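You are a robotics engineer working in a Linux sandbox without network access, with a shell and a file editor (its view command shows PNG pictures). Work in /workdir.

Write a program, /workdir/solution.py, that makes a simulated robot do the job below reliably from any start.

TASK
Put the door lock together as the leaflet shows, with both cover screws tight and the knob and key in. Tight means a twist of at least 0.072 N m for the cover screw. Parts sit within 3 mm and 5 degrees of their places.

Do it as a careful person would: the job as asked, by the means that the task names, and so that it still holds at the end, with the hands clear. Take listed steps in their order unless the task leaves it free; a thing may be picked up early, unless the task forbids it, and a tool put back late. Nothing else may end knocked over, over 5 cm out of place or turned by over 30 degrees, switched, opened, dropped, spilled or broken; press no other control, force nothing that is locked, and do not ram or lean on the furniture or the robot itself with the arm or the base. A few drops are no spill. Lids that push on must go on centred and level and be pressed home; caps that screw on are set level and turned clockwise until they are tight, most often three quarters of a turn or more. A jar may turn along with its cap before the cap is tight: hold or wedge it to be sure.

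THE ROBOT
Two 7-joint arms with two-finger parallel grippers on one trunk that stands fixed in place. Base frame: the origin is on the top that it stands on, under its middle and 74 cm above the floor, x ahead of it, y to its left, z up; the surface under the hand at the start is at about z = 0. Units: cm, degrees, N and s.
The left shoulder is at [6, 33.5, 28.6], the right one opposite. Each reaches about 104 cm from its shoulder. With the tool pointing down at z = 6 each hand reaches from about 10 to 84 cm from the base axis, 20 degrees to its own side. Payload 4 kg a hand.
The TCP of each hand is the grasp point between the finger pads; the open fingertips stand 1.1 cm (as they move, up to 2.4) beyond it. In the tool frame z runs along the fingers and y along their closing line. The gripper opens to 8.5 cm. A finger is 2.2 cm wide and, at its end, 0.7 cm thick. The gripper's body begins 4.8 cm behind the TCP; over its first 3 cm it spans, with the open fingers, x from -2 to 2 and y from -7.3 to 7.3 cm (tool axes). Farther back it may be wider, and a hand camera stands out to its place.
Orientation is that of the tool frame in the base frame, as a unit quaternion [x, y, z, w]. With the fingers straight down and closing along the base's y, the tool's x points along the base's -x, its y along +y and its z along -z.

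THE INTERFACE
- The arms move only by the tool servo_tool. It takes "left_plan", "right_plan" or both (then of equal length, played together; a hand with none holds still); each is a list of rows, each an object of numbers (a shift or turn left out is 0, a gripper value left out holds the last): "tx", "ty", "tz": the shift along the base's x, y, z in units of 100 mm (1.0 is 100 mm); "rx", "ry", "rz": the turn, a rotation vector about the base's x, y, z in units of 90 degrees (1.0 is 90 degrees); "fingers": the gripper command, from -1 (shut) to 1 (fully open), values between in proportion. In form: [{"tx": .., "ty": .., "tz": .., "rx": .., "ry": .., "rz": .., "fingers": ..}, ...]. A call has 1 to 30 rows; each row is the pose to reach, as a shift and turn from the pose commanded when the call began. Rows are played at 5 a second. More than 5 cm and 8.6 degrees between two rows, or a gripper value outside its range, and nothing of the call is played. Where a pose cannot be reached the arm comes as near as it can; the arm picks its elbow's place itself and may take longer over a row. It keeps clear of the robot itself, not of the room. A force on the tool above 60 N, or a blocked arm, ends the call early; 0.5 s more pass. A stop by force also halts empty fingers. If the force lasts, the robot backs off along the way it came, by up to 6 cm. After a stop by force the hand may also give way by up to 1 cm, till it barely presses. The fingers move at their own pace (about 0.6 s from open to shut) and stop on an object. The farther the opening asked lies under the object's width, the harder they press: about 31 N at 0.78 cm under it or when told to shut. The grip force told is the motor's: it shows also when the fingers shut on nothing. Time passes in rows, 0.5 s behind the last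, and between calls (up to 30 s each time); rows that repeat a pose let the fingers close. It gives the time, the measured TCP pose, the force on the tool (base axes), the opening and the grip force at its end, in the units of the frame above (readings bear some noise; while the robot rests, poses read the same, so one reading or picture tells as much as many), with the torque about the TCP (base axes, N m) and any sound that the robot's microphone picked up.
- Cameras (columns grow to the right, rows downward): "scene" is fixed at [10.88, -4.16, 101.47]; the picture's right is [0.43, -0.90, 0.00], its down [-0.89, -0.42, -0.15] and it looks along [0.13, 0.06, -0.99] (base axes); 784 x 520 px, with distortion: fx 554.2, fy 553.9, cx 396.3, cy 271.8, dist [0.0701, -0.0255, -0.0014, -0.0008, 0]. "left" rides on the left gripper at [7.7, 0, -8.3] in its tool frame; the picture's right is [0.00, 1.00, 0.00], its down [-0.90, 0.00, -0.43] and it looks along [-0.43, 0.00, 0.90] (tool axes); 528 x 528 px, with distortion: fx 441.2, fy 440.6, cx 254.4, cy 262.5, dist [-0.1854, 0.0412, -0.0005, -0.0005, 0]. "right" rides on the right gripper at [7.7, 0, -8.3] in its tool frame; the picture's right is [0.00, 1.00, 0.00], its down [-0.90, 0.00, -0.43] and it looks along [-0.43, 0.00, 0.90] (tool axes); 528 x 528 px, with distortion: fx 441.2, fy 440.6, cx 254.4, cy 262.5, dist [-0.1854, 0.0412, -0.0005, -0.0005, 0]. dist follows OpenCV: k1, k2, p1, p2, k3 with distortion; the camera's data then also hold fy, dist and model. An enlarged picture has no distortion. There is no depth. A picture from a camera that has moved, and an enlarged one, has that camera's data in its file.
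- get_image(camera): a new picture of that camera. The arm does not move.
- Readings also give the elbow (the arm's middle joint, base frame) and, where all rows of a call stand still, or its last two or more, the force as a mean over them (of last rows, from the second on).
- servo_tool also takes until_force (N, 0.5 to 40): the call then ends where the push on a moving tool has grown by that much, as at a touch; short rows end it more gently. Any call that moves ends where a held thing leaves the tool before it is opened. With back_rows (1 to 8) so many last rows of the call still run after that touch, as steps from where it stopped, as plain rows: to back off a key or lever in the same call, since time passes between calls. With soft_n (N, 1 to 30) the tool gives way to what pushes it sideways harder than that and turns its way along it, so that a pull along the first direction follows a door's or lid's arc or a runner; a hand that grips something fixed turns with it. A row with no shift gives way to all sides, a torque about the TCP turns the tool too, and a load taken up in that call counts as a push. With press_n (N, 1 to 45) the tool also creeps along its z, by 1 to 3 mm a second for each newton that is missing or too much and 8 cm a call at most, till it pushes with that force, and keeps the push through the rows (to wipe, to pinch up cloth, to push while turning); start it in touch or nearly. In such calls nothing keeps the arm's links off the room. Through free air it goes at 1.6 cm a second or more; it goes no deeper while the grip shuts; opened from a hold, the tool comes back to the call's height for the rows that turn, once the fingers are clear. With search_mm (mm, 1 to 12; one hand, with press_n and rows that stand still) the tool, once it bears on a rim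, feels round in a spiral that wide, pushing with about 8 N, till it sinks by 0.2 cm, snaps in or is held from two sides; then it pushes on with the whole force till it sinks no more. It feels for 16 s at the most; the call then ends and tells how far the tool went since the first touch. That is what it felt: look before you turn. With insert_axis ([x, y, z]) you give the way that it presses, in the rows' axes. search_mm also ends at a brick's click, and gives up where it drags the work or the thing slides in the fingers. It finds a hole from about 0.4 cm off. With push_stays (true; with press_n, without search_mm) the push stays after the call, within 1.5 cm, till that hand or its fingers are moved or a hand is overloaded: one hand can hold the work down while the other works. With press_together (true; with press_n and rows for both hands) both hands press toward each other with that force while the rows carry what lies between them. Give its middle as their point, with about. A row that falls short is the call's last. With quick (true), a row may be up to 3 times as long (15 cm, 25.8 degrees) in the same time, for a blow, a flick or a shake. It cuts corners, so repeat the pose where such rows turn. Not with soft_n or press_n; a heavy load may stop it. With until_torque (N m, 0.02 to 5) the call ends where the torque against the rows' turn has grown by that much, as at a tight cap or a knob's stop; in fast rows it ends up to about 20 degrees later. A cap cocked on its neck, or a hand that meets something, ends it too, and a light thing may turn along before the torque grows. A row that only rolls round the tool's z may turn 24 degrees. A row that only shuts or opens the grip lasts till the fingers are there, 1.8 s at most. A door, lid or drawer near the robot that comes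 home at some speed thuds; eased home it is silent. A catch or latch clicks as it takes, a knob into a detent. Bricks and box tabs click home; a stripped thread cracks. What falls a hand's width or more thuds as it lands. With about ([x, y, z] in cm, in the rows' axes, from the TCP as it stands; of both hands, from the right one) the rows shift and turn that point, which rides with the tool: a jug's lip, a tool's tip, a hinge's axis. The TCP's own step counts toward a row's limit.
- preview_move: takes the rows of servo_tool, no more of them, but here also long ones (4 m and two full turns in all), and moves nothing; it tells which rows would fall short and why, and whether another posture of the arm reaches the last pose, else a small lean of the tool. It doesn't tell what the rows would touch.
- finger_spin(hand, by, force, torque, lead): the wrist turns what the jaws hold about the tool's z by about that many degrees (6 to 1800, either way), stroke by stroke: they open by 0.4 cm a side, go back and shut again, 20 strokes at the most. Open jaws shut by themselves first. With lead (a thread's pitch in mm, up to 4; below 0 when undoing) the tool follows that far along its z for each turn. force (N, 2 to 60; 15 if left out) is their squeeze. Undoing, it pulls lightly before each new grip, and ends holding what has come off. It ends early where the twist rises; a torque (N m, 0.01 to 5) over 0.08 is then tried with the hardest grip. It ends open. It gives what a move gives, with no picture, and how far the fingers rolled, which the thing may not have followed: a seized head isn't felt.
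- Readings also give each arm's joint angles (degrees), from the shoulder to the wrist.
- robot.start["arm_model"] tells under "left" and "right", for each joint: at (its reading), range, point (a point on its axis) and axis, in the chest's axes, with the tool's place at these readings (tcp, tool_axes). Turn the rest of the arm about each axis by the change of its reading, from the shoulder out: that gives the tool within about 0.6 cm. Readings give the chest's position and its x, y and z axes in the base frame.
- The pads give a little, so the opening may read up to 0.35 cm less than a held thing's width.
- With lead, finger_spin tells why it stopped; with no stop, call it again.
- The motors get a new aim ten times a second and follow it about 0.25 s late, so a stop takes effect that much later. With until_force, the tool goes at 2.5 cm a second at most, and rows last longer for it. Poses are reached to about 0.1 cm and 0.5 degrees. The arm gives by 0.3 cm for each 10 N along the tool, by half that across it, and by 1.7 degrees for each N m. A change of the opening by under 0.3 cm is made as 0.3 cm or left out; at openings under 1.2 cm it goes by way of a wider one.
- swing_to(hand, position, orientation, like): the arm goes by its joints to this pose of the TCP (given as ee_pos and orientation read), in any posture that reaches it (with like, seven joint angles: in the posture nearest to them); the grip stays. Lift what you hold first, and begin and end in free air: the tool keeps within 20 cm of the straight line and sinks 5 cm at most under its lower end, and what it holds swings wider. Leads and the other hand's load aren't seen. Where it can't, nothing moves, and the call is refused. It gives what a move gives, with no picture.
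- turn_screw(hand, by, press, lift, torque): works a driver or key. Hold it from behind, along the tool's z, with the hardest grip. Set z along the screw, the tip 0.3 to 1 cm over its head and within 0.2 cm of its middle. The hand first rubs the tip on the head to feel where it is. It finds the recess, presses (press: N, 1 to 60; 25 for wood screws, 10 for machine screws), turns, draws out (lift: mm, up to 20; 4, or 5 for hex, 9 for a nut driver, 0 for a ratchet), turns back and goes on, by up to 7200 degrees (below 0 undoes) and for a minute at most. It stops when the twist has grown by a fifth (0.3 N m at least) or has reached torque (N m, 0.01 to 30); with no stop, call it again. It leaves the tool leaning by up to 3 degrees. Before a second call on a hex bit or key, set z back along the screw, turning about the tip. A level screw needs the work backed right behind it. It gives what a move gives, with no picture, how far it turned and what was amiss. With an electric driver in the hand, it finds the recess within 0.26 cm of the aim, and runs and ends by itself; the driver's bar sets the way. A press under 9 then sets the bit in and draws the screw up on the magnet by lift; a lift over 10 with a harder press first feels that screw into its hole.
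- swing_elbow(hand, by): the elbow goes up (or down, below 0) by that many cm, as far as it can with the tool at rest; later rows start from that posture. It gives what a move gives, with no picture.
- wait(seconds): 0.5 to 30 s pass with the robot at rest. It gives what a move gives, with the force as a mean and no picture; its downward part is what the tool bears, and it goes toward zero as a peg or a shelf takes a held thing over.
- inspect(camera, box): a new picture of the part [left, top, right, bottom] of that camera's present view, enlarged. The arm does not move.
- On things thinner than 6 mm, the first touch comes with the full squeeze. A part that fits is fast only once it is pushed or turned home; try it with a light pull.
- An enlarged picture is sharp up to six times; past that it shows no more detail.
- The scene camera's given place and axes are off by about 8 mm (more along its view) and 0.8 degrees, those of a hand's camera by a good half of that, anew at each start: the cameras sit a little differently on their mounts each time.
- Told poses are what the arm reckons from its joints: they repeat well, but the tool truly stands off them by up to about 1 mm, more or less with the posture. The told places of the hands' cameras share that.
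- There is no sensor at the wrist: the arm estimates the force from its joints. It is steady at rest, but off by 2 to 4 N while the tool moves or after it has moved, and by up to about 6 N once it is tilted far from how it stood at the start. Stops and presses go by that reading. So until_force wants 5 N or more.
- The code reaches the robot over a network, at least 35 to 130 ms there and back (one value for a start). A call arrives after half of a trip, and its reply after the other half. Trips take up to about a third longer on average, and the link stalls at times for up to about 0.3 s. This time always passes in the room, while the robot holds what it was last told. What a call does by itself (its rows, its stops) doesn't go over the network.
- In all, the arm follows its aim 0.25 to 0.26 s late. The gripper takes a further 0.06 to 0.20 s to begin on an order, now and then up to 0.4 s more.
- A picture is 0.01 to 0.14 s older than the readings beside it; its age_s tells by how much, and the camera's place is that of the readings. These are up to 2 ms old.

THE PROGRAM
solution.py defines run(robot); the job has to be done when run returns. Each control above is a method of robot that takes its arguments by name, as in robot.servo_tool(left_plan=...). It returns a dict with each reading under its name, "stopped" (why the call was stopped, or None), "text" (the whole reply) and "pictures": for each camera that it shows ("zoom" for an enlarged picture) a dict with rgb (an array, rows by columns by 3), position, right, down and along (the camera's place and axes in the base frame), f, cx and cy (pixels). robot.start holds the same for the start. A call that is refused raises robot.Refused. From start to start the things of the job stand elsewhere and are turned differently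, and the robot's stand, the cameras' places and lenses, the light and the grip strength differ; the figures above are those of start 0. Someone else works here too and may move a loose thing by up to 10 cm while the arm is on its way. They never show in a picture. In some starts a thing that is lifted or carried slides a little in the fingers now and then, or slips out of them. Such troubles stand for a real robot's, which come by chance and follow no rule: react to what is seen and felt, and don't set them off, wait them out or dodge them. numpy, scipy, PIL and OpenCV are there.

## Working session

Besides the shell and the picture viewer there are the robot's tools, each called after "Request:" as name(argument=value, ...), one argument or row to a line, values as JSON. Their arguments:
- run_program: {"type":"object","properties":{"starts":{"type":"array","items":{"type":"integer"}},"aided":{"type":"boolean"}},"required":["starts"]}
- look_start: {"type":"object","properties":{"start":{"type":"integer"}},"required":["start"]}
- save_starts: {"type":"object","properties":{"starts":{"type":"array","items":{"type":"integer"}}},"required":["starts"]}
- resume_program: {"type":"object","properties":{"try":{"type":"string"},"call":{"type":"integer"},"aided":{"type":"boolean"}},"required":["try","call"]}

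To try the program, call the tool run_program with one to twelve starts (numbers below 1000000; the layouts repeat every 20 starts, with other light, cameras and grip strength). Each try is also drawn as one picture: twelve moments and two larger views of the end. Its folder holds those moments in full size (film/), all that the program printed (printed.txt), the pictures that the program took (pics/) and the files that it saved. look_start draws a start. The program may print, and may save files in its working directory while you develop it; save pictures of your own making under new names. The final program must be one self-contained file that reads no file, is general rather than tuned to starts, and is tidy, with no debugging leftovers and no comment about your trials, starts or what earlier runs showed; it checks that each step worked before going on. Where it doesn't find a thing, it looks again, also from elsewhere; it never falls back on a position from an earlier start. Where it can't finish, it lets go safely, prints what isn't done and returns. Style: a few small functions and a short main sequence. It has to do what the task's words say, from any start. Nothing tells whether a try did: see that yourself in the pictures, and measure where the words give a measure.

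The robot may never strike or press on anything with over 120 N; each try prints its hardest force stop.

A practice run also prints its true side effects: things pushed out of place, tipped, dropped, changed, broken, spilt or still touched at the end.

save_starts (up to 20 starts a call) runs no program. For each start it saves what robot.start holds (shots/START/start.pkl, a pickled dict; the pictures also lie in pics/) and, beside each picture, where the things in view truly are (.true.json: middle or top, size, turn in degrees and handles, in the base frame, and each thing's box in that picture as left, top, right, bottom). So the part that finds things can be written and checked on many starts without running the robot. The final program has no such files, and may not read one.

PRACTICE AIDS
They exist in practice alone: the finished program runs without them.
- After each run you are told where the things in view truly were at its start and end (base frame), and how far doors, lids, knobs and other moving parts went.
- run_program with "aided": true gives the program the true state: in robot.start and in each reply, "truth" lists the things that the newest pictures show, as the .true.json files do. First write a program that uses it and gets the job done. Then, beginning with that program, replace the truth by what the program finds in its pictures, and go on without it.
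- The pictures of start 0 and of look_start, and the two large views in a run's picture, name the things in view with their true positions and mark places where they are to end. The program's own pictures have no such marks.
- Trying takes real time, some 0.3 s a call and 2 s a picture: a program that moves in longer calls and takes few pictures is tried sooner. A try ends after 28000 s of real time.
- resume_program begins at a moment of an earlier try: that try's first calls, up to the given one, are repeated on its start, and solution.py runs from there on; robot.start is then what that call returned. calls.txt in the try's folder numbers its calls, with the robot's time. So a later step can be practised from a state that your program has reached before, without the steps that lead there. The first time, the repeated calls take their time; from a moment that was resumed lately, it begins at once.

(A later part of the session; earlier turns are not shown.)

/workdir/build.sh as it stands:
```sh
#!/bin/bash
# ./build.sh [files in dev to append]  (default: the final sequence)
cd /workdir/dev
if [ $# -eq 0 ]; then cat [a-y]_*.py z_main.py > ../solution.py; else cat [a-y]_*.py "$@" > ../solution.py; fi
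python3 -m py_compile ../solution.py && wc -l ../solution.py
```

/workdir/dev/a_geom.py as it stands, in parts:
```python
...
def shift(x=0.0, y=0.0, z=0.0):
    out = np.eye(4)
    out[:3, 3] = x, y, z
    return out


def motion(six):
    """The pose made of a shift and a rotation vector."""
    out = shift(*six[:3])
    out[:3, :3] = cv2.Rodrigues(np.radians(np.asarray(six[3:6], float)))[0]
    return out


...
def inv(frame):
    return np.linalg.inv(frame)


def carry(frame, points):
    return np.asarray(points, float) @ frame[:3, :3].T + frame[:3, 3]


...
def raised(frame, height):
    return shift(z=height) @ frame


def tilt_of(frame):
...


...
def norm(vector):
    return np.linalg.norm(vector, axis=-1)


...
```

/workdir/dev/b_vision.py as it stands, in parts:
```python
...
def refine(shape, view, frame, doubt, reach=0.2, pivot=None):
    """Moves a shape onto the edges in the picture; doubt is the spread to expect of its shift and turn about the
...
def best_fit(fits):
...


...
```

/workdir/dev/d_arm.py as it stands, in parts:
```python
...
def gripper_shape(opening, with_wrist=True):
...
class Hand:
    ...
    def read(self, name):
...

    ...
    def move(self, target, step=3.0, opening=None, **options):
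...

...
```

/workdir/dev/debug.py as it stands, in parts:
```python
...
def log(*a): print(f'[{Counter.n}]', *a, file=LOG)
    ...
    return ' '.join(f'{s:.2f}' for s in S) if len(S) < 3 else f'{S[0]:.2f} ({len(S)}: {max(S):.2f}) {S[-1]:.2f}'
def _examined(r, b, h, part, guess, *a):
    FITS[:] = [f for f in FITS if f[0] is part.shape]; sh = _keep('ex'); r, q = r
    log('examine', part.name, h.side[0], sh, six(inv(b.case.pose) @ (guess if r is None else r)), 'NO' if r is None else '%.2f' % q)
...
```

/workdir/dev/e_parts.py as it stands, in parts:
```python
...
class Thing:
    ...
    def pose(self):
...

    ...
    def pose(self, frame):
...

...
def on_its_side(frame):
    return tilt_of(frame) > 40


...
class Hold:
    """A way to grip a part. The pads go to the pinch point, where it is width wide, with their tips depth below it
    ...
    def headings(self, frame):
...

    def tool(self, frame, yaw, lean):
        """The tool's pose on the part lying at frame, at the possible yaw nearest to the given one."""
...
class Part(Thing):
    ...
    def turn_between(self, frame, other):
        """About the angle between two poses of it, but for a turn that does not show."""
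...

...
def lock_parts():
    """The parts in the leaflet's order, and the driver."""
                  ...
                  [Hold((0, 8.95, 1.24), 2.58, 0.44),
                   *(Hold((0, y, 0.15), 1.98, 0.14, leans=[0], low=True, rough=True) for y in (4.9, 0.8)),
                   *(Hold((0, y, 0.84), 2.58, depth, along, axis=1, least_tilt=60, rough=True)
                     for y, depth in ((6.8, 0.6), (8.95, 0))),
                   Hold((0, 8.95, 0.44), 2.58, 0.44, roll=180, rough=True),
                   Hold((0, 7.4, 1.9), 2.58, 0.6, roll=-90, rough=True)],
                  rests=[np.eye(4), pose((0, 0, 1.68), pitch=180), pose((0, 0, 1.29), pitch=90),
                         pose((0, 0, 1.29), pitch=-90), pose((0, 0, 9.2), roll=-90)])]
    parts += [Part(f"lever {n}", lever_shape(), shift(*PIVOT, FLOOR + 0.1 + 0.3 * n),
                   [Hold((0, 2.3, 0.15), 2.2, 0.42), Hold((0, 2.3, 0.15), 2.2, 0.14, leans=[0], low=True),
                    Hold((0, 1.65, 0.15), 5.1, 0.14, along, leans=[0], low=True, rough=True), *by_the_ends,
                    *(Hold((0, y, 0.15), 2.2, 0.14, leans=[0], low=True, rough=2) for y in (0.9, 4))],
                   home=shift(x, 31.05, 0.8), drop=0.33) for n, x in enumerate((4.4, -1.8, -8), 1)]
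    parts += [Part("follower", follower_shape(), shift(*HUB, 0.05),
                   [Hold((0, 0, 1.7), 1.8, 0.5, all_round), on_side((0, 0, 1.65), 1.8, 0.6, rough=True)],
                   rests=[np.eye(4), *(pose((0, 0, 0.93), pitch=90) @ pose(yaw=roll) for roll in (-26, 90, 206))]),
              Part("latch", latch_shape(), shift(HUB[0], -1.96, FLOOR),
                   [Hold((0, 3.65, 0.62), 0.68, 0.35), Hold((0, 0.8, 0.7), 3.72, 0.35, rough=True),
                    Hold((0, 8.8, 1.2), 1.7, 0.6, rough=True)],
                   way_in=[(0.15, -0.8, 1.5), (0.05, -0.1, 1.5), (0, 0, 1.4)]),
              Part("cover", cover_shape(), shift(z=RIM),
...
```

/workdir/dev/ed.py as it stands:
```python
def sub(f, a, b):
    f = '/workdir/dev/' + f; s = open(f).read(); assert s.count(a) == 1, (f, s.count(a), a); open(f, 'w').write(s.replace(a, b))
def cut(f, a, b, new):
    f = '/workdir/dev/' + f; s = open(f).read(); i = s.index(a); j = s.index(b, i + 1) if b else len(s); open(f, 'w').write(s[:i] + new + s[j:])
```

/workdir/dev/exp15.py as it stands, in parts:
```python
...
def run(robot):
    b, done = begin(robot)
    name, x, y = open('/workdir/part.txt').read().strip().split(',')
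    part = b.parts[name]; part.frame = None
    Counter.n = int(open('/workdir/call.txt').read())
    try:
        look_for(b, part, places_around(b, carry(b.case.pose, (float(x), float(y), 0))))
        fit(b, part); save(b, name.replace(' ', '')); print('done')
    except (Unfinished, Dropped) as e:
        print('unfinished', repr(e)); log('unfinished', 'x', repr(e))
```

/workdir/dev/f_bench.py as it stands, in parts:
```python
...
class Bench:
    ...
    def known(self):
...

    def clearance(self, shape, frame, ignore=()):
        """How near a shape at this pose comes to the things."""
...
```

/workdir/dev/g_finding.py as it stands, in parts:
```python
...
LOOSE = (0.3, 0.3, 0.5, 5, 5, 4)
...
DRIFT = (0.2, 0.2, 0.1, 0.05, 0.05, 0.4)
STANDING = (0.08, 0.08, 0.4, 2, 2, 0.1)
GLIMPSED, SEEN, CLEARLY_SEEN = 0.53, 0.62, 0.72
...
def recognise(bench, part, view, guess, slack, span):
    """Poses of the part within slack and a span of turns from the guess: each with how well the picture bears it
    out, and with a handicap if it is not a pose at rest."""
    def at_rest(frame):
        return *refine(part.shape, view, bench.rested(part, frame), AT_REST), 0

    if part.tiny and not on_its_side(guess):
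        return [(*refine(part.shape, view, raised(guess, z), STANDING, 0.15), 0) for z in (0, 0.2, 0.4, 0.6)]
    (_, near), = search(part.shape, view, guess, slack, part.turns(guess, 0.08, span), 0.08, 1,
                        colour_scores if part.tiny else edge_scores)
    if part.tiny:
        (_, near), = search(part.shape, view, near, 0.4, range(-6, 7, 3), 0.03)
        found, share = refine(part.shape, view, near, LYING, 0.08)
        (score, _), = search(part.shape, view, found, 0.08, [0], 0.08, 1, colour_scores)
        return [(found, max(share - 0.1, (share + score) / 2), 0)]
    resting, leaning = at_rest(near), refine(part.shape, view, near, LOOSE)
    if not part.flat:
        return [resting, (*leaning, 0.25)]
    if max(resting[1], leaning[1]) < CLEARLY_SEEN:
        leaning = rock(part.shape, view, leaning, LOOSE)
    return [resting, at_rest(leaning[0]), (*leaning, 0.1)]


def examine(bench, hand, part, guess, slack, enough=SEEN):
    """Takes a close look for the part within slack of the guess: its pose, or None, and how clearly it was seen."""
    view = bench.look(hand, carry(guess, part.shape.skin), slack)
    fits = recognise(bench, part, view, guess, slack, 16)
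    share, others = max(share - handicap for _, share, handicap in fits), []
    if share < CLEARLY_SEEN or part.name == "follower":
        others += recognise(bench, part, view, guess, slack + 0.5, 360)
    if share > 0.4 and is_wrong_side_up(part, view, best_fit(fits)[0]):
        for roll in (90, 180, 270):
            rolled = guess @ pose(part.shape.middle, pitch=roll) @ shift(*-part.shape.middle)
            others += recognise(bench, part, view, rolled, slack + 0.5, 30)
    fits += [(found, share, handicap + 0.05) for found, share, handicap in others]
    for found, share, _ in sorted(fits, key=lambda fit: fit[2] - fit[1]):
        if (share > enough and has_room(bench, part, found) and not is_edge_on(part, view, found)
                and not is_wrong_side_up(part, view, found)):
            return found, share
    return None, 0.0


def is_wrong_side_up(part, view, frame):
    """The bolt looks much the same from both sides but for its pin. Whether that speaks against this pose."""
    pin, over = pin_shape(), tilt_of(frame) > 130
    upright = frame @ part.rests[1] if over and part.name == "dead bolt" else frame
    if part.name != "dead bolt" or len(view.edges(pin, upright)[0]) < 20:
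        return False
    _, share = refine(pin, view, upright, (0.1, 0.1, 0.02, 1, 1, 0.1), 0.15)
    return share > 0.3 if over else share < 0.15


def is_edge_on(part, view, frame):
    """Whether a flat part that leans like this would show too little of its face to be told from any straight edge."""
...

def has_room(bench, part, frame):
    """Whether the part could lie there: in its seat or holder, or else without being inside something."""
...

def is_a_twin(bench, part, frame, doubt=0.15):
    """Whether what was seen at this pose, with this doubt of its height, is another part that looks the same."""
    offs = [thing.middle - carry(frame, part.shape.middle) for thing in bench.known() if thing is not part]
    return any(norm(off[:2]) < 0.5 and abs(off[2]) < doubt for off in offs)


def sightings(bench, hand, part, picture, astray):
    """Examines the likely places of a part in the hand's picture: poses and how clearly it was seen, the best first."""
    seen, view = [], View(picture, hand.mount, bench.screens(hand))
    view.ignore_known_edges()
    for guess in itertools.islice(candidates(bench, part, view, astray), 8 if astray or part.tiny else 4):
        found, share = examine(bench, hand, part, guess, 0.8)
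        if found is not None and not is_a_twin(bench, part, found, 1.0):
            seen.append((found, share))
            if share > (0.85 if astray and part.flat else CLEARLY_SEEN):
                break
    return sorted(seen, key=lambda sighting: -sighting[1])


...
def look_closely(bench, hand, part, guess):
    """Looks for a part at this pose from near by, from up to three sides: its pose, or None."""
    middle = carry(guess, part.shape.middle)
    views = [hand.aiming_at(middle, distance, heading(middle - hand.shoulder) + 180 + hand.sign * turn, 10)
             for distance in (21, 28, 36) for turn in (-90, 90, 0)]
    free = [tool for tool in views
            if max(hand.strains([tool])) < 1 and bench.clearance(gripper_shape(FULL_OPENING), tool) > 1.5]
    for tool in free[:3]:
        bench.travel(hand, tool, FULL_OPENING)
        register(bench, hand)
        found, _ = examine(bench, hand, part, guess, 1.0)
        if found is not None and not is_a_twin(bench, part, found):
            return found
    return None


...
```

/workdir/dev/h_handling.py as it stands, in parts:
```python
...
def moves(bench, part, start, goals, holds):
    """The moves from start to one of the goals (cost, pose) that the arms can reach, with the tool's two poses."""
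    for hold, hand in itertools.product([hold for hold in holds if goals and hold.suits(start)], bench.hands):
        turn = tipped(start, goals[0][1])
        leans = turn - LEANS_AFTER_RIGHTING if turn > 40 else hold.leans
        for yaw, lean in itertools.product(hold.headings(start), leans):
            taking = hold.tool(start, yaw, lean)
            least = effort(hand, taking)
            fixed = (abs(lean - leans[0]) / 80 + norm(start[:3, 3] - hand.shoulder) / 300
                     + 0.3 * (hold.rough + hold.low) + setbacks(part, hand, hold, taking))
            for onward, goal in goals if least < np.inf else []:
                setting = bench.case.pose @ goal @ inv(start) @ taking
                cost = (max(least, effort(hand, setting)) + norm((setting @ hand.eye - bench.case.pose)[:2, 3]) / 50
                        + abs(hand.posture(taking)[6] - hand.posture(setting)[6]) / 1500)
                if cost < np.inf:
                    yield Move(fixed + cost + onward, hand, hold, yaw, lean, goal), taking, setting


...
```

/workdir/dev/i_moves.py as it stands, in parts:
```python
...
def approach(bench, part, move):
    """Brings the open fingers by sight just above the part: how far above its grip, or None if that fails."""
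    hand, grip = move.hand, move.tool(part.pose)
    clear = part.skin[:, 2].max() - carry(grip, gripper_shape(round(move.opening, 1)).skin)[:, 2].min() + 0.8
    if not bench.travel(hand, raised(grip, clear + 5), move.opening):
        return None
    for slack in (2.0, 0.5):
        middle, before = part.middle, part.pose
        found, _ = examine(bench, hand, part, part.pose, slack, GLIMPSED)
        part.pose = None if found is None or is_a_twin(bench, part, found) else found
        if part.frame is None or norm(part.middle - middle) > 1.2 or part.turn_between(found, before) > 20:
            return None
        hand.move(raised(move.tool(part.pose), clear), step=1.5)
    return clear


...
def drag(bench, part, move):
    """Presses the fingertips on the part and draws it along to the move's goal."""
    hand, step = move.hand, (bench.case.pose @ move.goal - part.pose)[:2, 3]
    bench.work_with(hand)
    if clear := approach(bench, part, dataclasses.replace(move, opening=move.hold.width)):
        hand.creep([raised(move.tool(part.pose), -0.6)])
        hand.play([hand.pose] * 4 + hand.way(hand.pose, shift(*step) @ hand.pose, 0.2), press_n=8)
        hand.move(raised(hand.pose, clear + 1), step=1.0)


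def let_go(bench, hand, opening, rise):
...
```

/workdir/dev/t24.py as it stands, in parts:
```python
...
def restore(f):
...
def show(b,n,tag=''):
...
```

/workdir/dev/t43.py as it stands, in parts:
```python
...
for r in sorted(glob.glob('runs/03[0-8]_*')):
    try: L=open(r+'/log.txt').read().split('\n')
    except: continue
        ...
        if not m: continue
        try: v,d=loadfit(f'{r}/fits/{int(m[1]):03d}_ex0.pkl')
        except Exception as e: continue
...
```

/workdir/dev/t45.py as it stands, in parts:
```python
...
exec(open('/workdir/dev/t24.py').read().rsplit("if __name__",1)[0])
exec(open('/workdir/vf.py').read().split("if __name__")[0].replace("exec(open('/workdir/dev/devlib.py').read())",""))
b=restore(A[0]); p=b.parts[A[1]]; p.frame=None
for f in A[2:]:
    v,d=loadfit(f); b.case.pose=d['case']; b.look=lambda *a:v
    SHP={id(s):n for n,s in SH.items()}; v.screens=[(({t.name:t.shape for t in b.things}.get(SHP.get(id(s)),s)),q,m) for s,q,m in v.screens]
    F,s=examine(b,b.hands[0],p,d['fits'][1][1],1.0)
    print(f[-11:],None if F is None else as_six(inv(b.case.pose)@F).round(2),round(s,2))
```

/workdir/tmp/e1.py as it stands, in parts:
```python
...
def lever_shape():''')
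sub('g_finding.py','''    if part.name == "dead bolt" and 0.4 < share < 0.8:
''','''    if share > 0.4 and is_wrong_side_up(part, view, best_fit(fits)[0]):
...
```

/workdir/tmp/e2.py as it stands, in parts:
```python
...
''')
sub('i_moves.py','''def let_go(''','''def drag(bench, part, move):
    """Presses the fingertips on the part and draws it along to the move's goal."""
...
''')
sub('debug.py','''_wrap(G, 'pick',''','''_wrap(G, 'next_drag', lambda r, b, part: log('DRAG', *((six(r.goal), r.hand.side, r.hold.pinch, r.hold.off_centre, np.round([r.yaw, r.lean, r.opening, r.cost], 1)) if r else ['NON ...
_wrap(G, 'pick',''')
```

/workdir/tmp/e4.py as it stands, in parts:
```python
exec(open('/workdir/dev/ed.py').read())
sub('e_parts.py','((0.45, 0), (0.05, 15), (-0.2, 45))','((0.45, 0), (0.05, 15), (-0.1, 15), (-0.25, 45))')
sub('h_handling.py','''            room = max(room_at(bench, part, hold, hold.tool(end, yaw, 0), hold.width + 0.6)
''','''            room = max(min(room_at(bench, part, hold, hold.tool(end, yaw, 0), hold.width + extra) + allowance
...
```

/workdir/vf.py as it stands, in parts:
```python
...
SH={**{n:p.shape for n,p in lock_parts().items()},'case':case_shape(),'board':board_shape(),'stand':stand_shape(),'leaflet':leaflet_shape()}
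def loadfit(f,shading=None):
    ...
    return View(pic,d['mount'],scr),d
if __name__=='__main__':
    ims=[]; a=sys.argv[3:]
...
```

```bash
cd /workdir && cat > dev/t46.py <<'E'
"""height of the top lever, from saved views"""
import sys; sys.argv=['x']
exec(open('/workdir/vf.py').read().split("if __name__")[0])
import glob,re
P=lock_parts()
def top(v,case,p,doubt):
    v.screens=[s for s in v.screens if not any(s[0] is SH[f'lever {n}'] for n in (1,2,3))]
    fits=[refine(p.shape,v,case@raised(p.seat,dz),doubt,.12,case@raised(p.seat,dz)) for dz in (-.3,0,.3)]
    F,s=best_fit(fits); return (inv(case@p.seat)@F)[2,3],s,[round((inv(case@p.seat)@F)[2,3],2) for F,s in fits],[round(s,2) for F,s in fits]
for r in sorted(glob.glob('runs/03[5-9]_*')):
    L=open(r+'/log.txt').read().split('\n'); out=[]
    for l in L:
        m=re.match(r'\[(\d+)\] examine (lever \d) .* (\S+) (\S+) (\S+) \| (\S+) (\S+) (\S+) ([\d.]+)$',l)
        if not m or abs(float(m[3])+2.4)>.3 or abs(float(m[4]))>.3: continue
        try: v,d=loadfit(f'{r}/fits/{int(m[1]):03d}_ex0.pkl')
        except Exception as e: continue
        z,s,zs,ss=top(v,d['case'],P[m[2]],(.04,.04,.15,.1,.1,1.5))
        out.append(f"{m[1]}:L{m[2][-1]} {z:+.2f}/{s:.2f}"+(f' {zs}' if np.ptp(zs)>.2 else ''))
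    print(r[5:],' '.join(out).replace('np.float64',''))
E
./build.sh >/dev/null; python3 dev/t46.py
```

```text
035_start10 165:L1 +0.06/0.94 [(-0.25), (0.06), (0.07)] 192:L2 +0.08/0.87 [(-0.16), (0.06), (0.08)] 216:L3 +0.06/0.86 [(-0.27), (0.06), (0.07)]
035_start11 159:L1 +0.07/0.96 [(-0.24), (0.1), (0.07)] 184:L2 +0.34/0.77 [(-0.18), (0.05), (0.34)] 194:L2 -0.26/0.93 [(-0.26), (-0.1), (0.2)] 256:L2 -0.12/0.96 [(-0.17), (-0.12), (0.08)] 257:L2 -0.11/0.95 266:L2 -0.11/0.98 [(-0.17), (-0.11), (0.17)] 272:L2 -0.17/0.93 274:L2 -0.24/0.96 [(-0.27), (-0.24), (0.2)] 287:L2 -0.20/0.94 [(-0.2), (-0.12), (0.13)] 289:L2 -0.23/0.90 [(-0.23), (-0.17), (0.26)] 299:L2 -0.24/0.95 [(-0.24), (-0.22), (0.22)] 301:L2 -0.22/0.96 [(-0.22), (-0.22), (0.34)] 314:L2 -0.45/0.71 [(-0.45), (-0.05), (0.29)] 316:L2 -0.27/0.70 [(-0.27), (-0.11), (0.3)] 329:L2 -0.27/0.93 [(-0.27), (-0.11), (0.32)] 331:L2 -0.27/0.80 [(-0.27), (-0.03), (0.37)] 341:L2 -0.29/0.69 [(-0.29), (-0.0), (0.24)] 343:L2 -0.23/0.91 [(-0.23), (0.06), (0.32)] 374:L2 -0.21/0.90 [(-0.21), (-0.06), (0.08)] 398:L3 -0.22/0.85 [(-0.22), (-0.18), (0.14)]
035_start12 139:L1 +0.11/0.97 [(-0.19), (0.1), (0.11)] 163:L2 +0.07/0.96 [(-0.31), (0.07), (0.08)] 190:L3 +0.05/0.87 [(-0.19), (0.05), (0.22)]
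035_start4 147:L1 +0.06/0.93 [(-0.3), (0.06), (0.07)] 174:L2 +0.06/0.97 [(-0.24), (0.06), (0.22)] 198:L3 +0.07/0.97 [(-0.22), (0.07), (0.07)]
035_start5 142:L1 +0.11/0.95 [(-0.18), (0.11), (0.12)] 169:L2 +0.11/0.84 [(-0.32), (0.11), (0.11)] 193:L3 +0.08/0.91 [(-0.23), (0.08), (0.32)]
035_start6 124:L1 +0.06/0.98 [(-0.19), (0.06), (0.06)] 151:L2 +0.17/0.91 [(-0.21), (0.08), (0.17)] 175:L3 +0.07/0.89 [(-0.28), (0.07), (0.32)]
035_start7 125:L1 +0.09/0.95 [(-0.24), (0.09), (0.09)] 152:L2 +0.06/0.75 [(-0.26), (0.06), (0.27)] 176:L3 +0.09/0.86 [(-0.25), (0.09), (0.21)]
035_start8 111:L1 +0.07/0.95 [(-0.23), (0.07), (0.23)] 135:L2 +0.07/0.95 [(-0.23), (0.07), (0.08)] 159:L3 +0.05/0.69 [(-0.23), (0.05), (0.24)]
036_start11 
036_start13 195:L1 +0.08/0.98 [(-0.27), (0.08), (0.08)] 223:L2 +0.08/0.93 [(-0.24), (0.16), (0.08)] 248:L3 +0.06/0.92 [(-0.3), (0.06), (0.23)]
036_start14 142:L1 +0.07/0.97 [(-0.24), (0.07), (0.08)] 167:L2 +0.13/0.76 [(-0.25), (0.13), (0.13)] 195:L3 +0.08/0.95 [(-0.23), (0.12), (0.08)]
036_start15 175:L1 +0.09/0.96 [(-0.2), (0.09), (0.1)] 203:L2 +0.07/0.93 [(-0.27), (0.07), (0.07)] 228:L3 +0.05/0.93 [(-0.24), (0.05), (0.18)]
036_start2 135:L1 +0.09/0.98 [(-0.28), (0.08), (0.09)] 163:L2 +0.11/0.96 [(-0.23), (0.1), (0.11)] 188:L3 +0.09/0.93 [(-0.24), (0.09), (0.24)]
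036_start4 144:L1 +0.05/0.93 [(-0.27), (0.05), (0.14)] 172:L2 +0.08/0.89 [(-0.24), (0.08), (0.08)] 197:L3 +0.10/0.71 [(-0.23), (0.1), (0.12)]
036_start5 138:L1 +0.07/0.94 [(-0.24), (0.07), (0.23)] 166:L2 +0.10/0.86 [(-0.2), (0.1), (0.1)] 191:L3 +0.10/0.86 [(-0.17), (0.1), (0.1)]
036_start9 129:L1 +0.07/0.95 157:L2 +0.10/0.95 [(-0.27), (0.16), (0.1)] 182:L3 +0.05/0.88 [(-0.21), (0.05), (0.24)]
037_start0 117:L1 +0.01/0.96 145:L2 +0.09/0.77 [(-0.26), (0.09), (0.32)] 170:L3 +0.06/0.93 [(-0.3), (0.06), (0.29)]
037_start1 141:L1 +0.09/0.92 [(-0.15), (0.09), (0.09)] 166:L2 +0.07/0.84 [(-0.23), (0.07), (0.25)] 191:L3 +0.10/0.93 [(-0.28), (0.18), (0.1)]
037_start13 268:L1 +0.07/0.93 [(-0.2), (0.07), (0.19)] 293:L2 +0.07/0.95 [(-0.23), (0.2), (0.07)] 348:L3 +0.06/0.93 [(-0.24), (0.06), (0.2)]
037_start14 147:L1 +0.05/0.95 [(-0.15), (0.07), (0.05)] 172:L2 +0.15/0.87 [(-0.24), (0.15), (0.14)] 200:L3 +0.09/0.94 [(-0.31), (0.08), (0.09)]
037_start2 142:L1 +0.08/0.97 [(-0.18), (0.08), (0.08)] 170:L2 +0.09/0.91 [(-0.19), (0.09), (0.1)] 195:L3 +0.08/0.87 [(-0.34), (0.08), (0.42)]
037_start3 117:L1 +0.07/0.95 [(-0.28), (0.07), (0.07)] 145:L2 +0.06/0.90 [(-0.3), (0.06), (0.15)] 170:L3 +0.07/0.94 [(-0.31), (0.06), (0.07)]
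037_start4 129:L1 +0.07/0.97 [(-0.22), (0.06), (0.07)] 157:L2 +0.05/0.89 [(-0.21), (0.05), (0.26)] 182:L3 +0.05/0.84 [(-0.09), (0.05), (0.23)]
037_start5 129:L1 +0.10/0.96 [(-0.18), (0.1), (0.1)] 157:L2 +0.14/0.92 [(-0.26), (0.05), (0.14)] 182:L3 +0.12/0.95 [(-0.34), (0.12), (0.2)]
038_start10 120:L1 +0.06/0.96 [(-0.19), (0.06), (0.07)] 175:L2 +0.08/0.95 [(-0.16), (0.08), (0.29)] 199:L3 +0.18/0.95 [(-0.24), (0.25), (0.18)]
038_start16 176:L1 +0.08/0.94 [(-0.16), (0.08), (0.17)] 197:L2 +0.10/0.70 [(-0.24), (0.1), (0.23)] 205:L2 -0.02/0.61 [(-0.26), (-0.02), (0.24)] 207:L2 -0.02/0.62 [(-0.28), (-0.02), (0.27)] 225:L2 +0.06/0.92 [(-0.28), (0.06), (0.32)] 249:L3 +0.09/0.84 [(-0.22), (0.07), (0.09)]
038_start17 154:L1 +0.06/0.98 178:L2 +0.21/0.93 [(-0.23), (0.16), (0.21)] 203:L3 +0.07/0.86 [(-0.27), (0.06), (0.07)]
038_start6 
038_start7 149:L1 +0.09/0.95 [(-0.26), (0.09), (0.09)] 173:L2 -0.23/0.73 [(-0.23), (-0.16), (0.16)] 179:L2 -0.26/0.79 [(-0.26), (-0.24), (0.26)] 185:L2 -0.24/0.84 [(-0.24), (-0.21), (0.25)]
038_start8 112:L1 +0.08/0.95 [(-0.14), (0.07), (0.08)] 133:L2 -0.24/0.72 [(-0.24), (-0.2), (0.22)] 139:L2 -0.07/0.61 [(-0.25), (-0.07), (0.16)]
039_start7 272:L2 -0.25/0.62 [(-0.25), (-0.06), (0.24)] 280:L2 -0.25/0.73 [(-0.25), (-0.08), (0.3)] 365:L2 +0.07/0.92 [(-0.28), (0.07), (0.08)]
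```

```bash
cd /workdir && cat > tmp/e5.py <<'E'
exec(open('/workdir/dev/ed.py').read())
sub('e_parts.py','FLOOR + 0.1 + 0.3 * n','FLOOR + 0.17 + 0.3 * n')
sub('e_parts.py','drop=0.33','drop=0.26')
sub('g_finding.py','''STANDING = ''','''ON_PIN = (0.04, 0.04, 0.15, 0.1, 0.1, 1.5)
STANDING = ''')
sub('g_finding.py','''    return [resting, at_rest(leaning[0]), (*leaning, 0.1)]
''','''    return [resting, at_rest(leaning[0]), (*leaning, 0.1), (*refine(part.shape, view, guess, LOOSE), 0.12)]
''')
sub('g_finding.py','''def examine(bench, hand, part, guess, slack, enough=SEEN):''','''def examine(bench, hand, part, guess, slack, enough=SEEN, height_doubt=0.19):''')
sub('g_finding.py','''        if (share > enough and has_room(bench, part, found) and not is_edge_on(part, view, found)
                and not is_wrong_side_up(part, view, found)):
''','''        found = on_its_pin(bench, part, view, found)
        if (share > enough and has_room(bench, part, found) and not is_a_twin(bench, part, found, height_doubt)
                and not is_edge_on(part, view, found) and not is_wrong_side_up(part, view, found)):
''')
cut('g_finding.py','def is_a_twin(','def sightings(','')
sub('g_finding.py','''def is_wrong_side_up(''','''def on_its_pin(bench, part, view, frame):
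    """The levers lie alike, one on another. Of one that is seen on their pin, the pose at the height that fits best."""
    seat = bench.case.pose @ part.seat
    if not part.name.startswith("lever") or norm(carry(frame - seat, part.shape.skin)).max() > 0.6:
        return frame
    starts = [raised(seat, height) for height in (-0.3, 0, 0.3)]
    return best_fit(refine(part.shape, view, start, ON_PIN, 0.12, start) for start in starts)[0]


def is_a_twin(bench, part, frame, height_doubt):
    """Whether what was seen at this pose is another part that looks the same."""
    offs = [thing.middle - carry(frame, part.shape.middle) for thing in bench.known() if thing is not part]
    return any(norm(off[:2]) < 0.5 and abs(off[2]) < height_doubt for off in offs)


def is_wrong_side_up(''')
sub('g_finding.py','''guess, 0.8)
        if found is not None and not is_a_twin(bench, part, found, 1.0):''','''guess, 0.8, height_doubt=1.0)
        if found is not None:''')
sub('g_finding.py','''        if found is not None and not is_a_twin(bench, part, found):
''','''        if found is not None:
''')
sub('i_moves.py','''        found, _ = examine(bench, hand, part, part.pose, slack, GLIMPSED)
        part.pose = None if found is None or is_a_twin(bench, part, found) else found
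''','''        part.pose, _ = examine(bench, hand, part, before, slack, GLIMPSED)
''')
sub('i_moves.py','part.turn_between(found, before)','part.turn_between(part.pose, before)')
sub('i_moves.py','shift(*step) @ hand.pose, 0.2)','shift(*1.4 * step) @ hand.pose, 0.2)')
sub('debug.py','def _examined(r, b, h, part, guess, *a):','def _examined(r, b, h, part, guess, *a, **k):')
E
python3 tmp/e5.py; ./build.sh; grep -n "is_a_twin" dev/[a-j]_*.py; sed -i "s/d\['fits'\]\[1\]\[1\]/d['fits'][int(os.environ.get('K',1))][1]/; s/^import sys;/import sys,os;/; s/^for f in A/for t in b.things:\n    if t.name[:5]=='lever' and t.frame is not None and t.frame[1,3]<1: t.frame=t.seat\nfor f in A/" dev/t45.py;  K=0 python3 dev/t45.py runs/038_start7/state_lever1.pkl "lever 2" runs/038_start7/fits/{173,179,185}_ex0.pkl runs/039_start7/fits/{272,280,365}_ex0.pkl;  K=0 python3 dev/t45.py runs/038_start8/state_lever1.pkl "lever 2" runs/038_start8/fits/{133,139}_ex0.pkl; K=0 python3 dev/t45.py runs/038_start17/state_lever1.pkl "lever 2" runs/038_start17/fits/178_ex0.pkl;  K=0 python3 dev/t45.py runs/038_start10/state_lever2.pkl "lever 3" runs/038_start10/fits/199_ex0.pkl
```

```text
1885 ../solution.py
dev/g_finding.py:109:        if (share > enough and has_room(bench, part, found) and not is_a_twin(bench, part, found, height_doubt)
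dev/g_finding.py:124:def is_a_twin(bench, part, frame, height_doubt):
173_ex0.pkl None 0.0
179_ex0.pkl None 0.0
185_ex0.pkl None 0.0
272_ex0.pkl None 0.0
280_ex0.pkl [-2.26  0.14  0.29  2.49 -4.56 -1.26] 0.98
365_ex0.pkl [-2.42  0.05  1.17 -0.03  0.    0.12] 0.92
133_ex0.pkl None 0.0
139_ex0.pkl [-2.6  -0.02  0.42  2.94  9.02  0.86] 0.87
178_ex0.pkl [-2.36 -0.02  1.27  0.    0.    0.26] 0.93
199_ex0.pkl [-2.37  0.02  1.65  0.    0.    0.53] 0.92
```

```bash
cd /workdir && cat > tmp/e6.py <<'E'
exec(open('/workdir/dev/ed.py').read())
sub('g_finding.py','abs(off[2]) < height_doubt','off[2] > -height_doubt')
sub('g_finding.py','"""Whether what was seen at this pose is another part that looks the same."""','"""Whether what was seen at this pose is a known part that looks the same: it is not clearly above that part."""')
E
python3 tmp/e6.py; ./build.sh; K=0 python3 dev/t45.py runs/038_start7/state_lever1.pkl "lever 2" runs/039_start7/fits/{272,280,365}_ex0.pkl;  K=0 python3 dev/t45.py runs/038_start8/state_lever1.pkl "lever 2" runs/038_start8/fits/{133,139,153}_ex0.pkl; ./build.sh debug.py exp15.py; echo /workdir/runs/038_start8/state_lever1.pkl > resume.txt; echo 139 > call.txt; python3 - <<'E'
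import re
s=open('/workdir/dev/exp15.py').read()
s=s.replace("    part = b.parts[name]","    for t in b.things:\n        if t.name[:5] == 'lever' and t.frame is not None and t.frame[1, 3] < 1: t.frame = t.seat\n    part = b.parts[name]")
open('/workdir/dev/exp15.py','w').write(s)
E
./build.sh debug.py exp15.py
```

```text
1885 ../solution.py
272_ex0.pkl None 0.0
280_ex0.pkl None 0.0
365_ex0.pkl [-2.42  0.05  1.17 -0.03  0.    0.12] 0.92
133_ex0.pkl None 0.0
139_ex0.pkl None 0.0
153_ex0.pkl None 0.0
1972 ../solution.py
1974 ../solution.py
```

Request:
resume_program(
  try="038_start8",
  call=139,
  aided=true,
)

```text
start 8: the program ran to its end; ended at 1032 s after 255 calls; force stops 0; side effects: none; picture: runs/040_start8/film.png
truly, at the start (base frame, cm): dead bolt middle [10.4, 0.8, 0.9], turned 125.0 degrees; lock lever middle [21.0, 26.2, 2.0], turned -90.0 degrees; lock lever middle [27.2, 26.2, 2.0], turned -90.0 degrees; lock lever middle [33.4, 26.2, 2.0], turned -90.0 degrees; latch follower middle [30.3, 14.3, 2.2], turned -153.0 degrees; spring latch middle [42.9, 24.4, 1.9], turned -70.0 degrees; lock cover middle [23.0, -26.0, 2.9], turned -90.0 degrees; door knob middle [41.6, 7.0, 4.8], turned -87.0 degrees; door key middle [42.7, -2.5, 4.8], turned -90.0 degrees; cover screw middle [38.2, -16.0, 1.3], turned 28.0 degrees; cover screw middle [32.1, -30.0, 1.3], turned -44.0 degrees; electric cross screwdriver middle [41.9, -31.5, 16.9], turned -90.0 degrees; way bar (green end pushed in: it drives in; red: o middle [41.4, -31.5, 11.8], slid to 0.5 (shut -0.5, open 0.5); electric cross screwdriver shaft middle [42.0, -31.5, 6.5], turned to -0.0 degrees (shut 0.0, open 360.0); tool block middle [42.0, -31.5, 4.5], turned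 -90.0 degrees; lock leaflet middle [58.7, -6.5, 13.3], turned -90.0 degrees
truly, at the end (base frame, cm): dead bolt middle [26.6, -2.5, 2.3], turned -90.0 degrees; lock lever middle [21.0, 26.1, 2.0], turned -90.0 degrees; lock lever middle [28.0, -3.5, 2.1], turned -61.0 degrees; lock lever middle [26.4, -4.9, 2.0], turned -85.0 degrees; latch follower middle [30.3, 14.3, 2.2], turned -153.0 degrees; spring latch middle [42.9, 24.4, 1.9], turned -70.0 degrees; lock cover middle [23.0, -26.0, 2.9], turned -90.0 degrees; door knob middle [41.6, 7.0, 4.8], turned -87.0 degrees; door key middle [42.7, -2.5, 4.8], turned -90.0 degrees; cover screw middle [38.2, -16.0, 1.3], turned 28.0 degrees; cover screw middle [32.1, -30.0, 1.3], turned -44.0 degrees; lock case middle [29.0, -6.5, 2.5], turned -90.0 degrees; lock work board middle [31.5, -6.5, 2.3], turned -90.0 degrees; electric cross screwdriver shaft middle [42.0, -31.5, 6.5], turned to 0.2 degrees (shut 0.0, open 360.0); tool block middle [42.0, -31.5, 4.5], turned -90.0 degrees; way bar (green end pushed in: it drives in; red: o middle [41.4, -31.4, 11.8], slid to 0.5 (shut -0.5, open 0.5)
truly, parts that move: way bar (green end pushed in: it drives in; red: o slides from -5 (shut) to 5 (open) mm: 5 at the start, 5 to 5 on the way, 5 at the end; electric cross screwdriver shaft turns from 0 (shut) to 360 (open) degrees: -0 at the start, -0.1 to 0.2 on the way, 0.2 at the end
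unfinished Unfinished('the lever 2 could not be picked up')
```

```bash
cd /workdir && grep -vE " reg |NO$" runs/040_start8/log.txt | cut -c1-140 | head -60; ls runs/040_start8/fits | tail -3
```

```text
[148] examine lever 2 r 0.40 (4: 0.98) 0.65 -1.03 1.39 1.18 | -1.9 40.4 12.0 0.98
[152] examine lever 2 r 0.35 (4: 0.97) 0.97 -0.99 1.41 1.13 | -1.9 40.4 11.9 0.97
[152] PLAN lever 2 -0.99 1.41 1.13 | -1.9 40.4 11.9 -> NONE
[152] DRAG -0.65 -0.25 1.13 | -1.9 40.4 11.9 right (0, 0.8, 0.3) 0 [191.4   0.    0.9   1.2]
[157] examine lever 2 r 0.68 (4: 0.97) 0.97 -1.00 1.38 1.13 | -2.4 39.8 11.9 0.97
[159] examine lever 2 r 0.55 (4: 0.93) 0.93 -0.99 1.37 1.12 | -1.8 40.6 11.8 0.93
[161]   STOP servo_tool stopped in row 9 (right hand): the force on the tool changed by as much as was asked; the 
[161] creep 2.06 False left [-0.08 -0.01  0.54] F [ 0.2  0.7 -1. ]
[169] examine lever 2 r 0.80 (4: 0.88) 0.88 -0.43 1.59 1.12 | 0.0 -0.0 24.2 0.82
[170] examine lever 2 r 0.84 (4: 0.85) 0.81 -0.36 1.62 1.09 | 0.0 -0.0 25.6 0.85
[171] examine lever 2 r 0.80 (4: 0.82) 0.72 -0.43 1.59 1.13 | 0.0 -0.0 24.2 0.82
[172] examine lever 2 r 0.81 (4: 0.99) 0.99 -0.50 1.60 0.86 | 1.5 22.1 25.2 0.99
[176] examine lever 2 r 0.42 (4: 0.96) 0.96 -0.53 1.63 0.87 | 2.2 22.6 25.3 0.96
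[176] PLAN lever 2 -0.53 1.63 0.87 | 2.2 22.6 25.3 -> NONE
[176] DRAG -0.08 0.62 0.87 | 2.2 22.6 25.3 right (0, 0.8, 0.3) -0.7 [204.1   0.    0.9   1.5]
[181] examine lever 2 r 0.68 (4: 0.94) 0.94 -0.55 1.58 0.87 | 3.7 20.0 25.0 0.94
[183] examine lever 2 r 0.64 (4: 0.95) 0.95 -0.56 1.57 0.88 | 1.0 24.2 25.5 0.95
[185]   STOP servo_tool stopped in row 8 (right hand): the force on the tool changed by as much as was asked; the 
[185] creep 1.97 False left [ 0.1  -0.04  0.46] F [1.9 0.1 0. ]
[193] examine lever 2 r 0.90 (4: 0.97) 0.97 -0.37 1.63 1.16 | 0.0 -0.0 27.2 0.90
[197] examine lever 2 r 0.54 (19: 0.96) 0.65 -0.46 1.61 0.84 | 2.1 21.7 26.7 0.96
[197] PLAN lever 2 -0.46 1.61 0.84 | 2.1 21.7 26.7 -> NONE
[197] DRAG 0.02 0.62 0.84 | 2.1 21.7 26.7 right (0, 0.8, 0.3) -0.7 [205.6   0.    0.9   1.6]
[202] examine lever 2 r 0.67 (4: 0.97) 0.97 -0.49 1.60 0.86 | 3.5 20.1 26.5 0.97
[204] examine lever 2 r 0.66 (4: 0.97) 0.97 -0.49 1.61 0.87 | 0.8 23.9 27.1 0.97
[206]   STOP servo_tool stopped in row 8 (right hand): the force on the tool changed by as much as was asked; the 
[206] creep 1.89 False left [ 0.04 -0.03  0.48] F [ 2.4 -0.6  1.5]
[220] examine lever 2 l 0.68 (68: 0.75) 0.52 -0.50 1.73 1.14 | -0.0 0.0 25.9 0.68
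[222] examine lever 2 l 0.58 (4: 0.95) 0.95 -0.49 1.64 0.83 | 1.7 21.7 27.4 0.95
[227] examine lever 2 l 0.51 (4: 0.95) 0.94 -0.45 1.63 0.85 | 2.0 21.6 27.5 0.95
[227] PLAN lever 2 -0.45 1.63 0.85 | 2.0 21.6 27.5 -> NONE
[227] DRAG 0.04 0.64 0.85 | 2.0 21.6 27.5 right (0, 0.8, 0.3) -0.7 [206.6   0.    0.9   1.5]
[235] examine lever 2 r 0.67 (4: 0.97) 0.97 -0.44 1.58 0.87 | 3.1 20.0 27.2 0.97
[237] examine lever 2 r 0.63 (4: 0.96) 0.96 -0.46 1.57 0.86 | 0.5 23.8 27.7 0.96
[239]   STOP servo_tool stopped in row 8 (right hand): the force on the tool changed by as much as was asked; the 
[239] creep 1.89 False left [ 0.07 -0.02  0.5 ] F [ 2.9 -1.9  2. ]
[250] examine lever 2 r 0.78 (4: 0.98) 0.98 -0.43 1.59 0.84 | 1.8 21.5 28.1 0.98
[254] examine lever 2 r 0.49 (4: 0.98) 0.98 -0.40 1.61 0.84 | 1.7 21.6 28.1 0.98
[254] PLAN lever 2 -0.40 1.61 0.84 | 1.7 21.6 28.1 -> NONE
[254] DRAG 0.11 0.63 0.84 | 1.7 21.6 28.1 right (0, 0.8, 0.3) -0.7 [207.    0.    0.9   1.7]
[259] examine lever 2 r 0.69 (4: 0.98) 0.98 -0.40 1.57 0.88 | 2.9 20.1 27.8 0.98
[261] examine lever 2 r 0.64 (4: 0.95) 0.95 -0.41 1.54 0.87 | 0.2 23.8 28.3 0.95
[263]   STOP servo_tool stopped in row 8 (right hand): the force on the tool changed by as much as was asked; the 
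[263] creep 1.84 False left [ 0.02 -0.08  0.48] F [ 1.1 -2.2  2.1]
[271] examine lever 2 r 0.76 (4: 0.84) 0.83 -0.34 1.55 1.10 | 0.0 -0.0 27.4 0.84
[272] examine lever 2 r 0.85 (4: 0.88) 0.67 -0.27 1.58 1.10 | 0.0 -0.0 28.8 0.85
[273] examine lever 2 r 0.81 (4: 0.87) 0.87 -0.34 1.55 1.08 | 0.0 -0.0 27.3 0.81
[274] examine lever 2 r 0.82 (4: 0.87) 0.87 -0.34 1.55 1.10 | 0.0 -0.0 27.3 0.82
[275] examine lever 2 r 0.85 (4: 0.98) 0.98 -0.40 1.56 0.84 | 1.1 20.8 28.1 0.98
[279] examine lever 2 r 0.58 (4: 0.96) 0.96 -0.39 1.60 0.85 | 1.7 21.3 28.3 0.96
[279] PLAN lever 2 -0.39 1.60 0.85 | 1.7 21.3 28.3 -> NONE
[279] DRAG 0.12 0.63 0.85 | 1.7 21.3 28.3 right (0, 0.8, 0.3) -0.7 [207.2   0.    0.9   1.6]
[284] examine lever 2 r 0.67 (4: 0.97) 0.97 -0.41 1.57 0.85 | 2.9 20.0 28.0 0.97
[286] examine lever 2 r 0.37 (4: 0.94) 0.94 -0.42 1.57 0.83 | 0.2 23.5 28.6 0.94
[288]   STOP servo_tool stopped in row 8 (right hand): the force on the tool changed by as much as was asked; the 
[288] creep 1.81 False left [0.04 0.1  0.6 ] F [ 2.4 -0.9  2. ]
[296] examine lever 2 r 0.39 (19: 0.97) 0.65 -0.23 1.60 1.15 | 0.0 -0.0 29.6 0.91
[300] examine lever 2 r 0.58 (19: 0.95) 0.68 -0.33 1.59 0.85 | 1.7 21.0 29.2 0.95
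[300] PLAN lever 2 -0.33 1.59 0.85 | 1.7 21.0 29.2 -> NONE
[300] DRAG 0.19 0.62 0.85 | 1.7 21.0 29.2 right (0, 0.8, 0.3) -0.7 [208.2   0.    0.9   1.5]
383_ex0.pkl
388_ex0.pkl
390_ex0.pkl
```

```bash
cd /workdir && python3 vf.py 3 420 runs/040_start8/fits/{152,176,300}_ex0.pkl && sed -n '22,26p;46,50p' runs/040_start8/calls.txt
```

```text
22 48.0 s servo_tool
23 53.1 s servo_tool
24 54.5 s servo_tool
25 54.5 s get_image
26 58.0 s servo_tool
46 100.3 s inspect
47 101.7 s inspect
48 102.2 s inspect
49 104.0 s inspect
50 107.3 s swing_to
```

View /workdir/tmp/m.png

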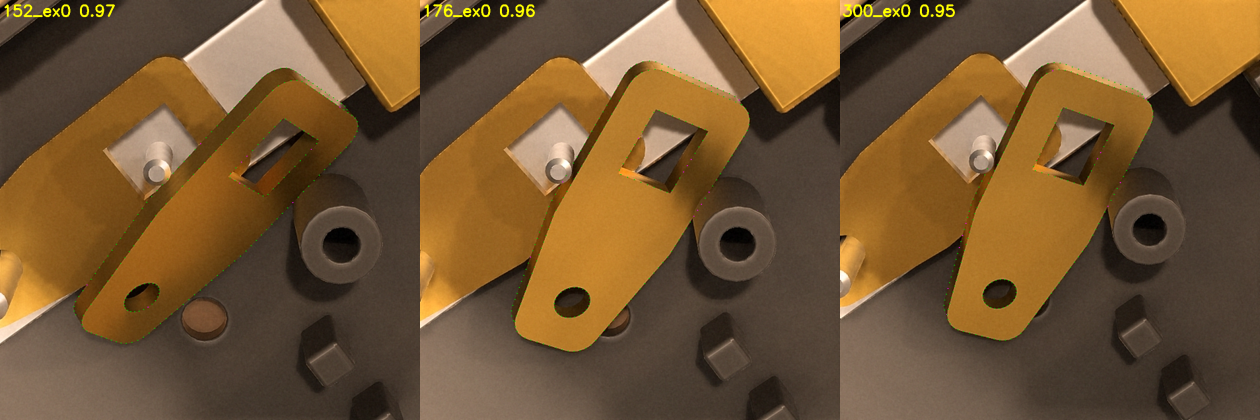

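```bash
cd /workdir && ./build.sh >/dev/null; sed -n '/^def lever_shape/,/^def foll/p' dev/c_shapes.py | head -5; cat > dev/t47.py <<'E'
exec(open('/workdir/dev/t24.py').read().rsplit("if __name__",1)[0])
b=restore('runs/038_start8/state_lever1.pkl'); p=b.parts['lever 2']; l=b.parts['lever 1']; l.frame=l.seat
def width(y):
    s=p.shape.lines; s=s[(abs(s[:,1]-y)<.15)&(abs(s[:,0])>.55)]; return 2*abs(s[:,0]).max()
for six in ([-1.0,1.41,1.13,-1.9,40.4,11.9],[-.53,1.63,.87,2.2,22.6,25.3],[-.33,1.59,.85,1.7,21,29.2],[-4.12,1.12,.93,-.3,-22.7,-.2]):
    p.frame=motion(six); R=[]
    for y,lean,roll,depth in itertools.product(np.arange(-.4,4.1,.3),(0,20,-20,40,-40),(0,.5,1),(.14,0)):
        w=width(y) if lean else max(width(min(max(y+d,-.4),4)) for d in(-1.1,0,1.1))
        h=Hold((0,y,.15),w,depth,low=True)
        F=p.pose@shift(0,y,.15)@pose(pitch=-roll*six[4])@shift(0,-y,-.15)
        T=h.tool(F,h.headings(F)[0],lean)
        r=min(b.clearance(gripper_shape(round(w+e,1)),raised(T,z),[p]) for e,z in((.5,0.05),(.5,1),(0,.05)))
        R.append((round(r,2),round(y,1),lean,roll,depth,round(w,1)))
    print(six,*[str(tuple(map(float,r))) for r in sorted(R,reverse=True)[:7]],sep='\n  ')
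E
python3 dev/t47.py
```

```text
def lever_shape():
    shape = Shape(0.12)
    side = np.r_[circle(0.364, -0.5, 0.4), [(1.1, 1.4)], circle(0.7, 3.8, 0.4)]
    corners = np.r_[side, side * (-1, 1)]
    outline = corners[ConvexHull(corners).vertices]
[-1.0, 1.41, 1.13, -1.9, 40.4, 11.9]
  (0.12, 0.8, -40.0, 1.0, 0.0, 2.0)
  (0.11, 1.1, 40.0, 1.0, 0.0, 2.1)
  (0.11, -0.1, 40.0, 0.5, 0.0, 1.7)
  (0.1, -0.1, -20.0, 1.0, 0.0, 1.7)
  (0.09, 1.4, 20.0, 1.0, 0.0, 2.2)
  (0.05, 0.5, 0.0, 1.0, 0.0, 2.2)
  (0.04, -0.4, 40.0, 0.5, 0.14, 1.6)
[-0.53, 1.63, 0.87, 2.2, 22.6, 25.3]
  (0.04, -0.4, 40.0, 0.5, 0.0, 1.6)
  (0.01, -0.4, 20.0, 0.5, 0.0, 1.6)
  (-0.01, 1.1, 40.0, 1.0, 0.0, 2.1)
  (-0.01, -0.1, 20.0, 0.5, 0.0, 1.7)
  (-0.01, -0.4, 20.0, 0.0, 0.0, 1.6)
  (-0.02, -0.4, -20.0, 0.5, 0.0, 1.6)
  (-0.03, -0.4, 20.0, 0.5, 0.14, 1.6)
[-0.33, 1.59, 0.85, 1.7, 21, 29.2]
  (0.07, -0.4, 20.0, 0.5, 0.0, 1.6)
  (0.04, -0.4, -20.0, 0.5, 0.0, 1.6)
  (0.03, -0.1, 20.0, 0.5, 0.0, 1.7)
  (0.02, -0.4, 40.0, 0.5, 0.0, 1.6)
  (0.02, -0.4, 20.0, 0.0, 0.0, 1.6)
  (-0.01, -0.4, 20.0, 0.5, 0.14, 1.6)
  (-0.02, -0.4, 40.0, 0.5, 0.14, 1.6)
[-4.12, 1.12, 0.93, -0.3, -22.7, -0.2]
  (-0.1, 3.8, 40.0, 0.0, 0.0, 2.2)
  (-0.1, 3.5, 40.0, 0.0, 0.0, 2.2)
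  (-0.11, 3.2, -40.0, 0.5, 0.0, 2.2)
  (-0.11, 2.9, -40.0, 0.5, 0.0, 2.2)
  (-0.12, 3.8, 20.0, 0.5, 0.0, 2.2)
  (-0.12, 3.8, -40.0, 0.5, 0.0, 2.2)
  (-0.12, 3.5, 20.0, 0.5, 0.0, 2.2)
```

```bash
cd /workdir && cat > tmp/e7.py <<'E'
exec(open('/workdir/dev/ed.py').read())
sub('e_parts.py','''rough=2) for y in (0.9, 4))],''','''rough=2) for y in (0.8, 4)),
                    Hold((0, -0.2, 0.15), 1.7, 0.14, leans=(20, -20), low=True, rough=2)],''')
sub('e_parts.py','return tilt_of(frame) > 40','return tilt_of(frame) > 50')
sub('h_handling.py','if turn > 40 else','if turn > 50 else')
sub('i_moves.py','''        hand.move(raised(hand.pose, clear + 1), step=1.0)
''','''        hand.move(raised(hand.pose, clear + 1), step=1.0)
        part.missed.append((hand, move.hold, move.tool(part.pose)))
''')
E
python3 tmp/e7.py; ./build.sh; cat > dev/t44.py <<'E'
exec(open('/workdir/dev/t24.py').read().rsplit("if __name__",1)[0])
b=restore('runs/038_start8/state_lever1.pkl'); p=b.parts['lever 2']; l=b.parts['lever 1']; l.frame=l.seat
for six in ([-1.0,1.41,1.13,-1.9,40.4,11.9],[-.53,1.63,.87,2.2,22.6,25.3],[-.33,1.59,.85,1.7,21,29.2],[-4.12,1.12,.93,-.3,-22.7,-.2]):
    p.frame=motion(six); show(b,'lever 2')
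E
python3 dev/t44.py; ./build.sh debug.py exp15.py
```

```text
1887 ../solution.py
 lever 2 [-1.   1.4] None 54.9
 lever 2 [-0.5  1.6] (array([ 3.2, 12.8]), 'right', 17, array([116.8,  20. ,   2.3,   4.5])) 19.0
 lever 2 [-0.3  1.6] None 55.9
 lever 2 [-4.1  1.1] None 43.6
1976 ../solution.py
```

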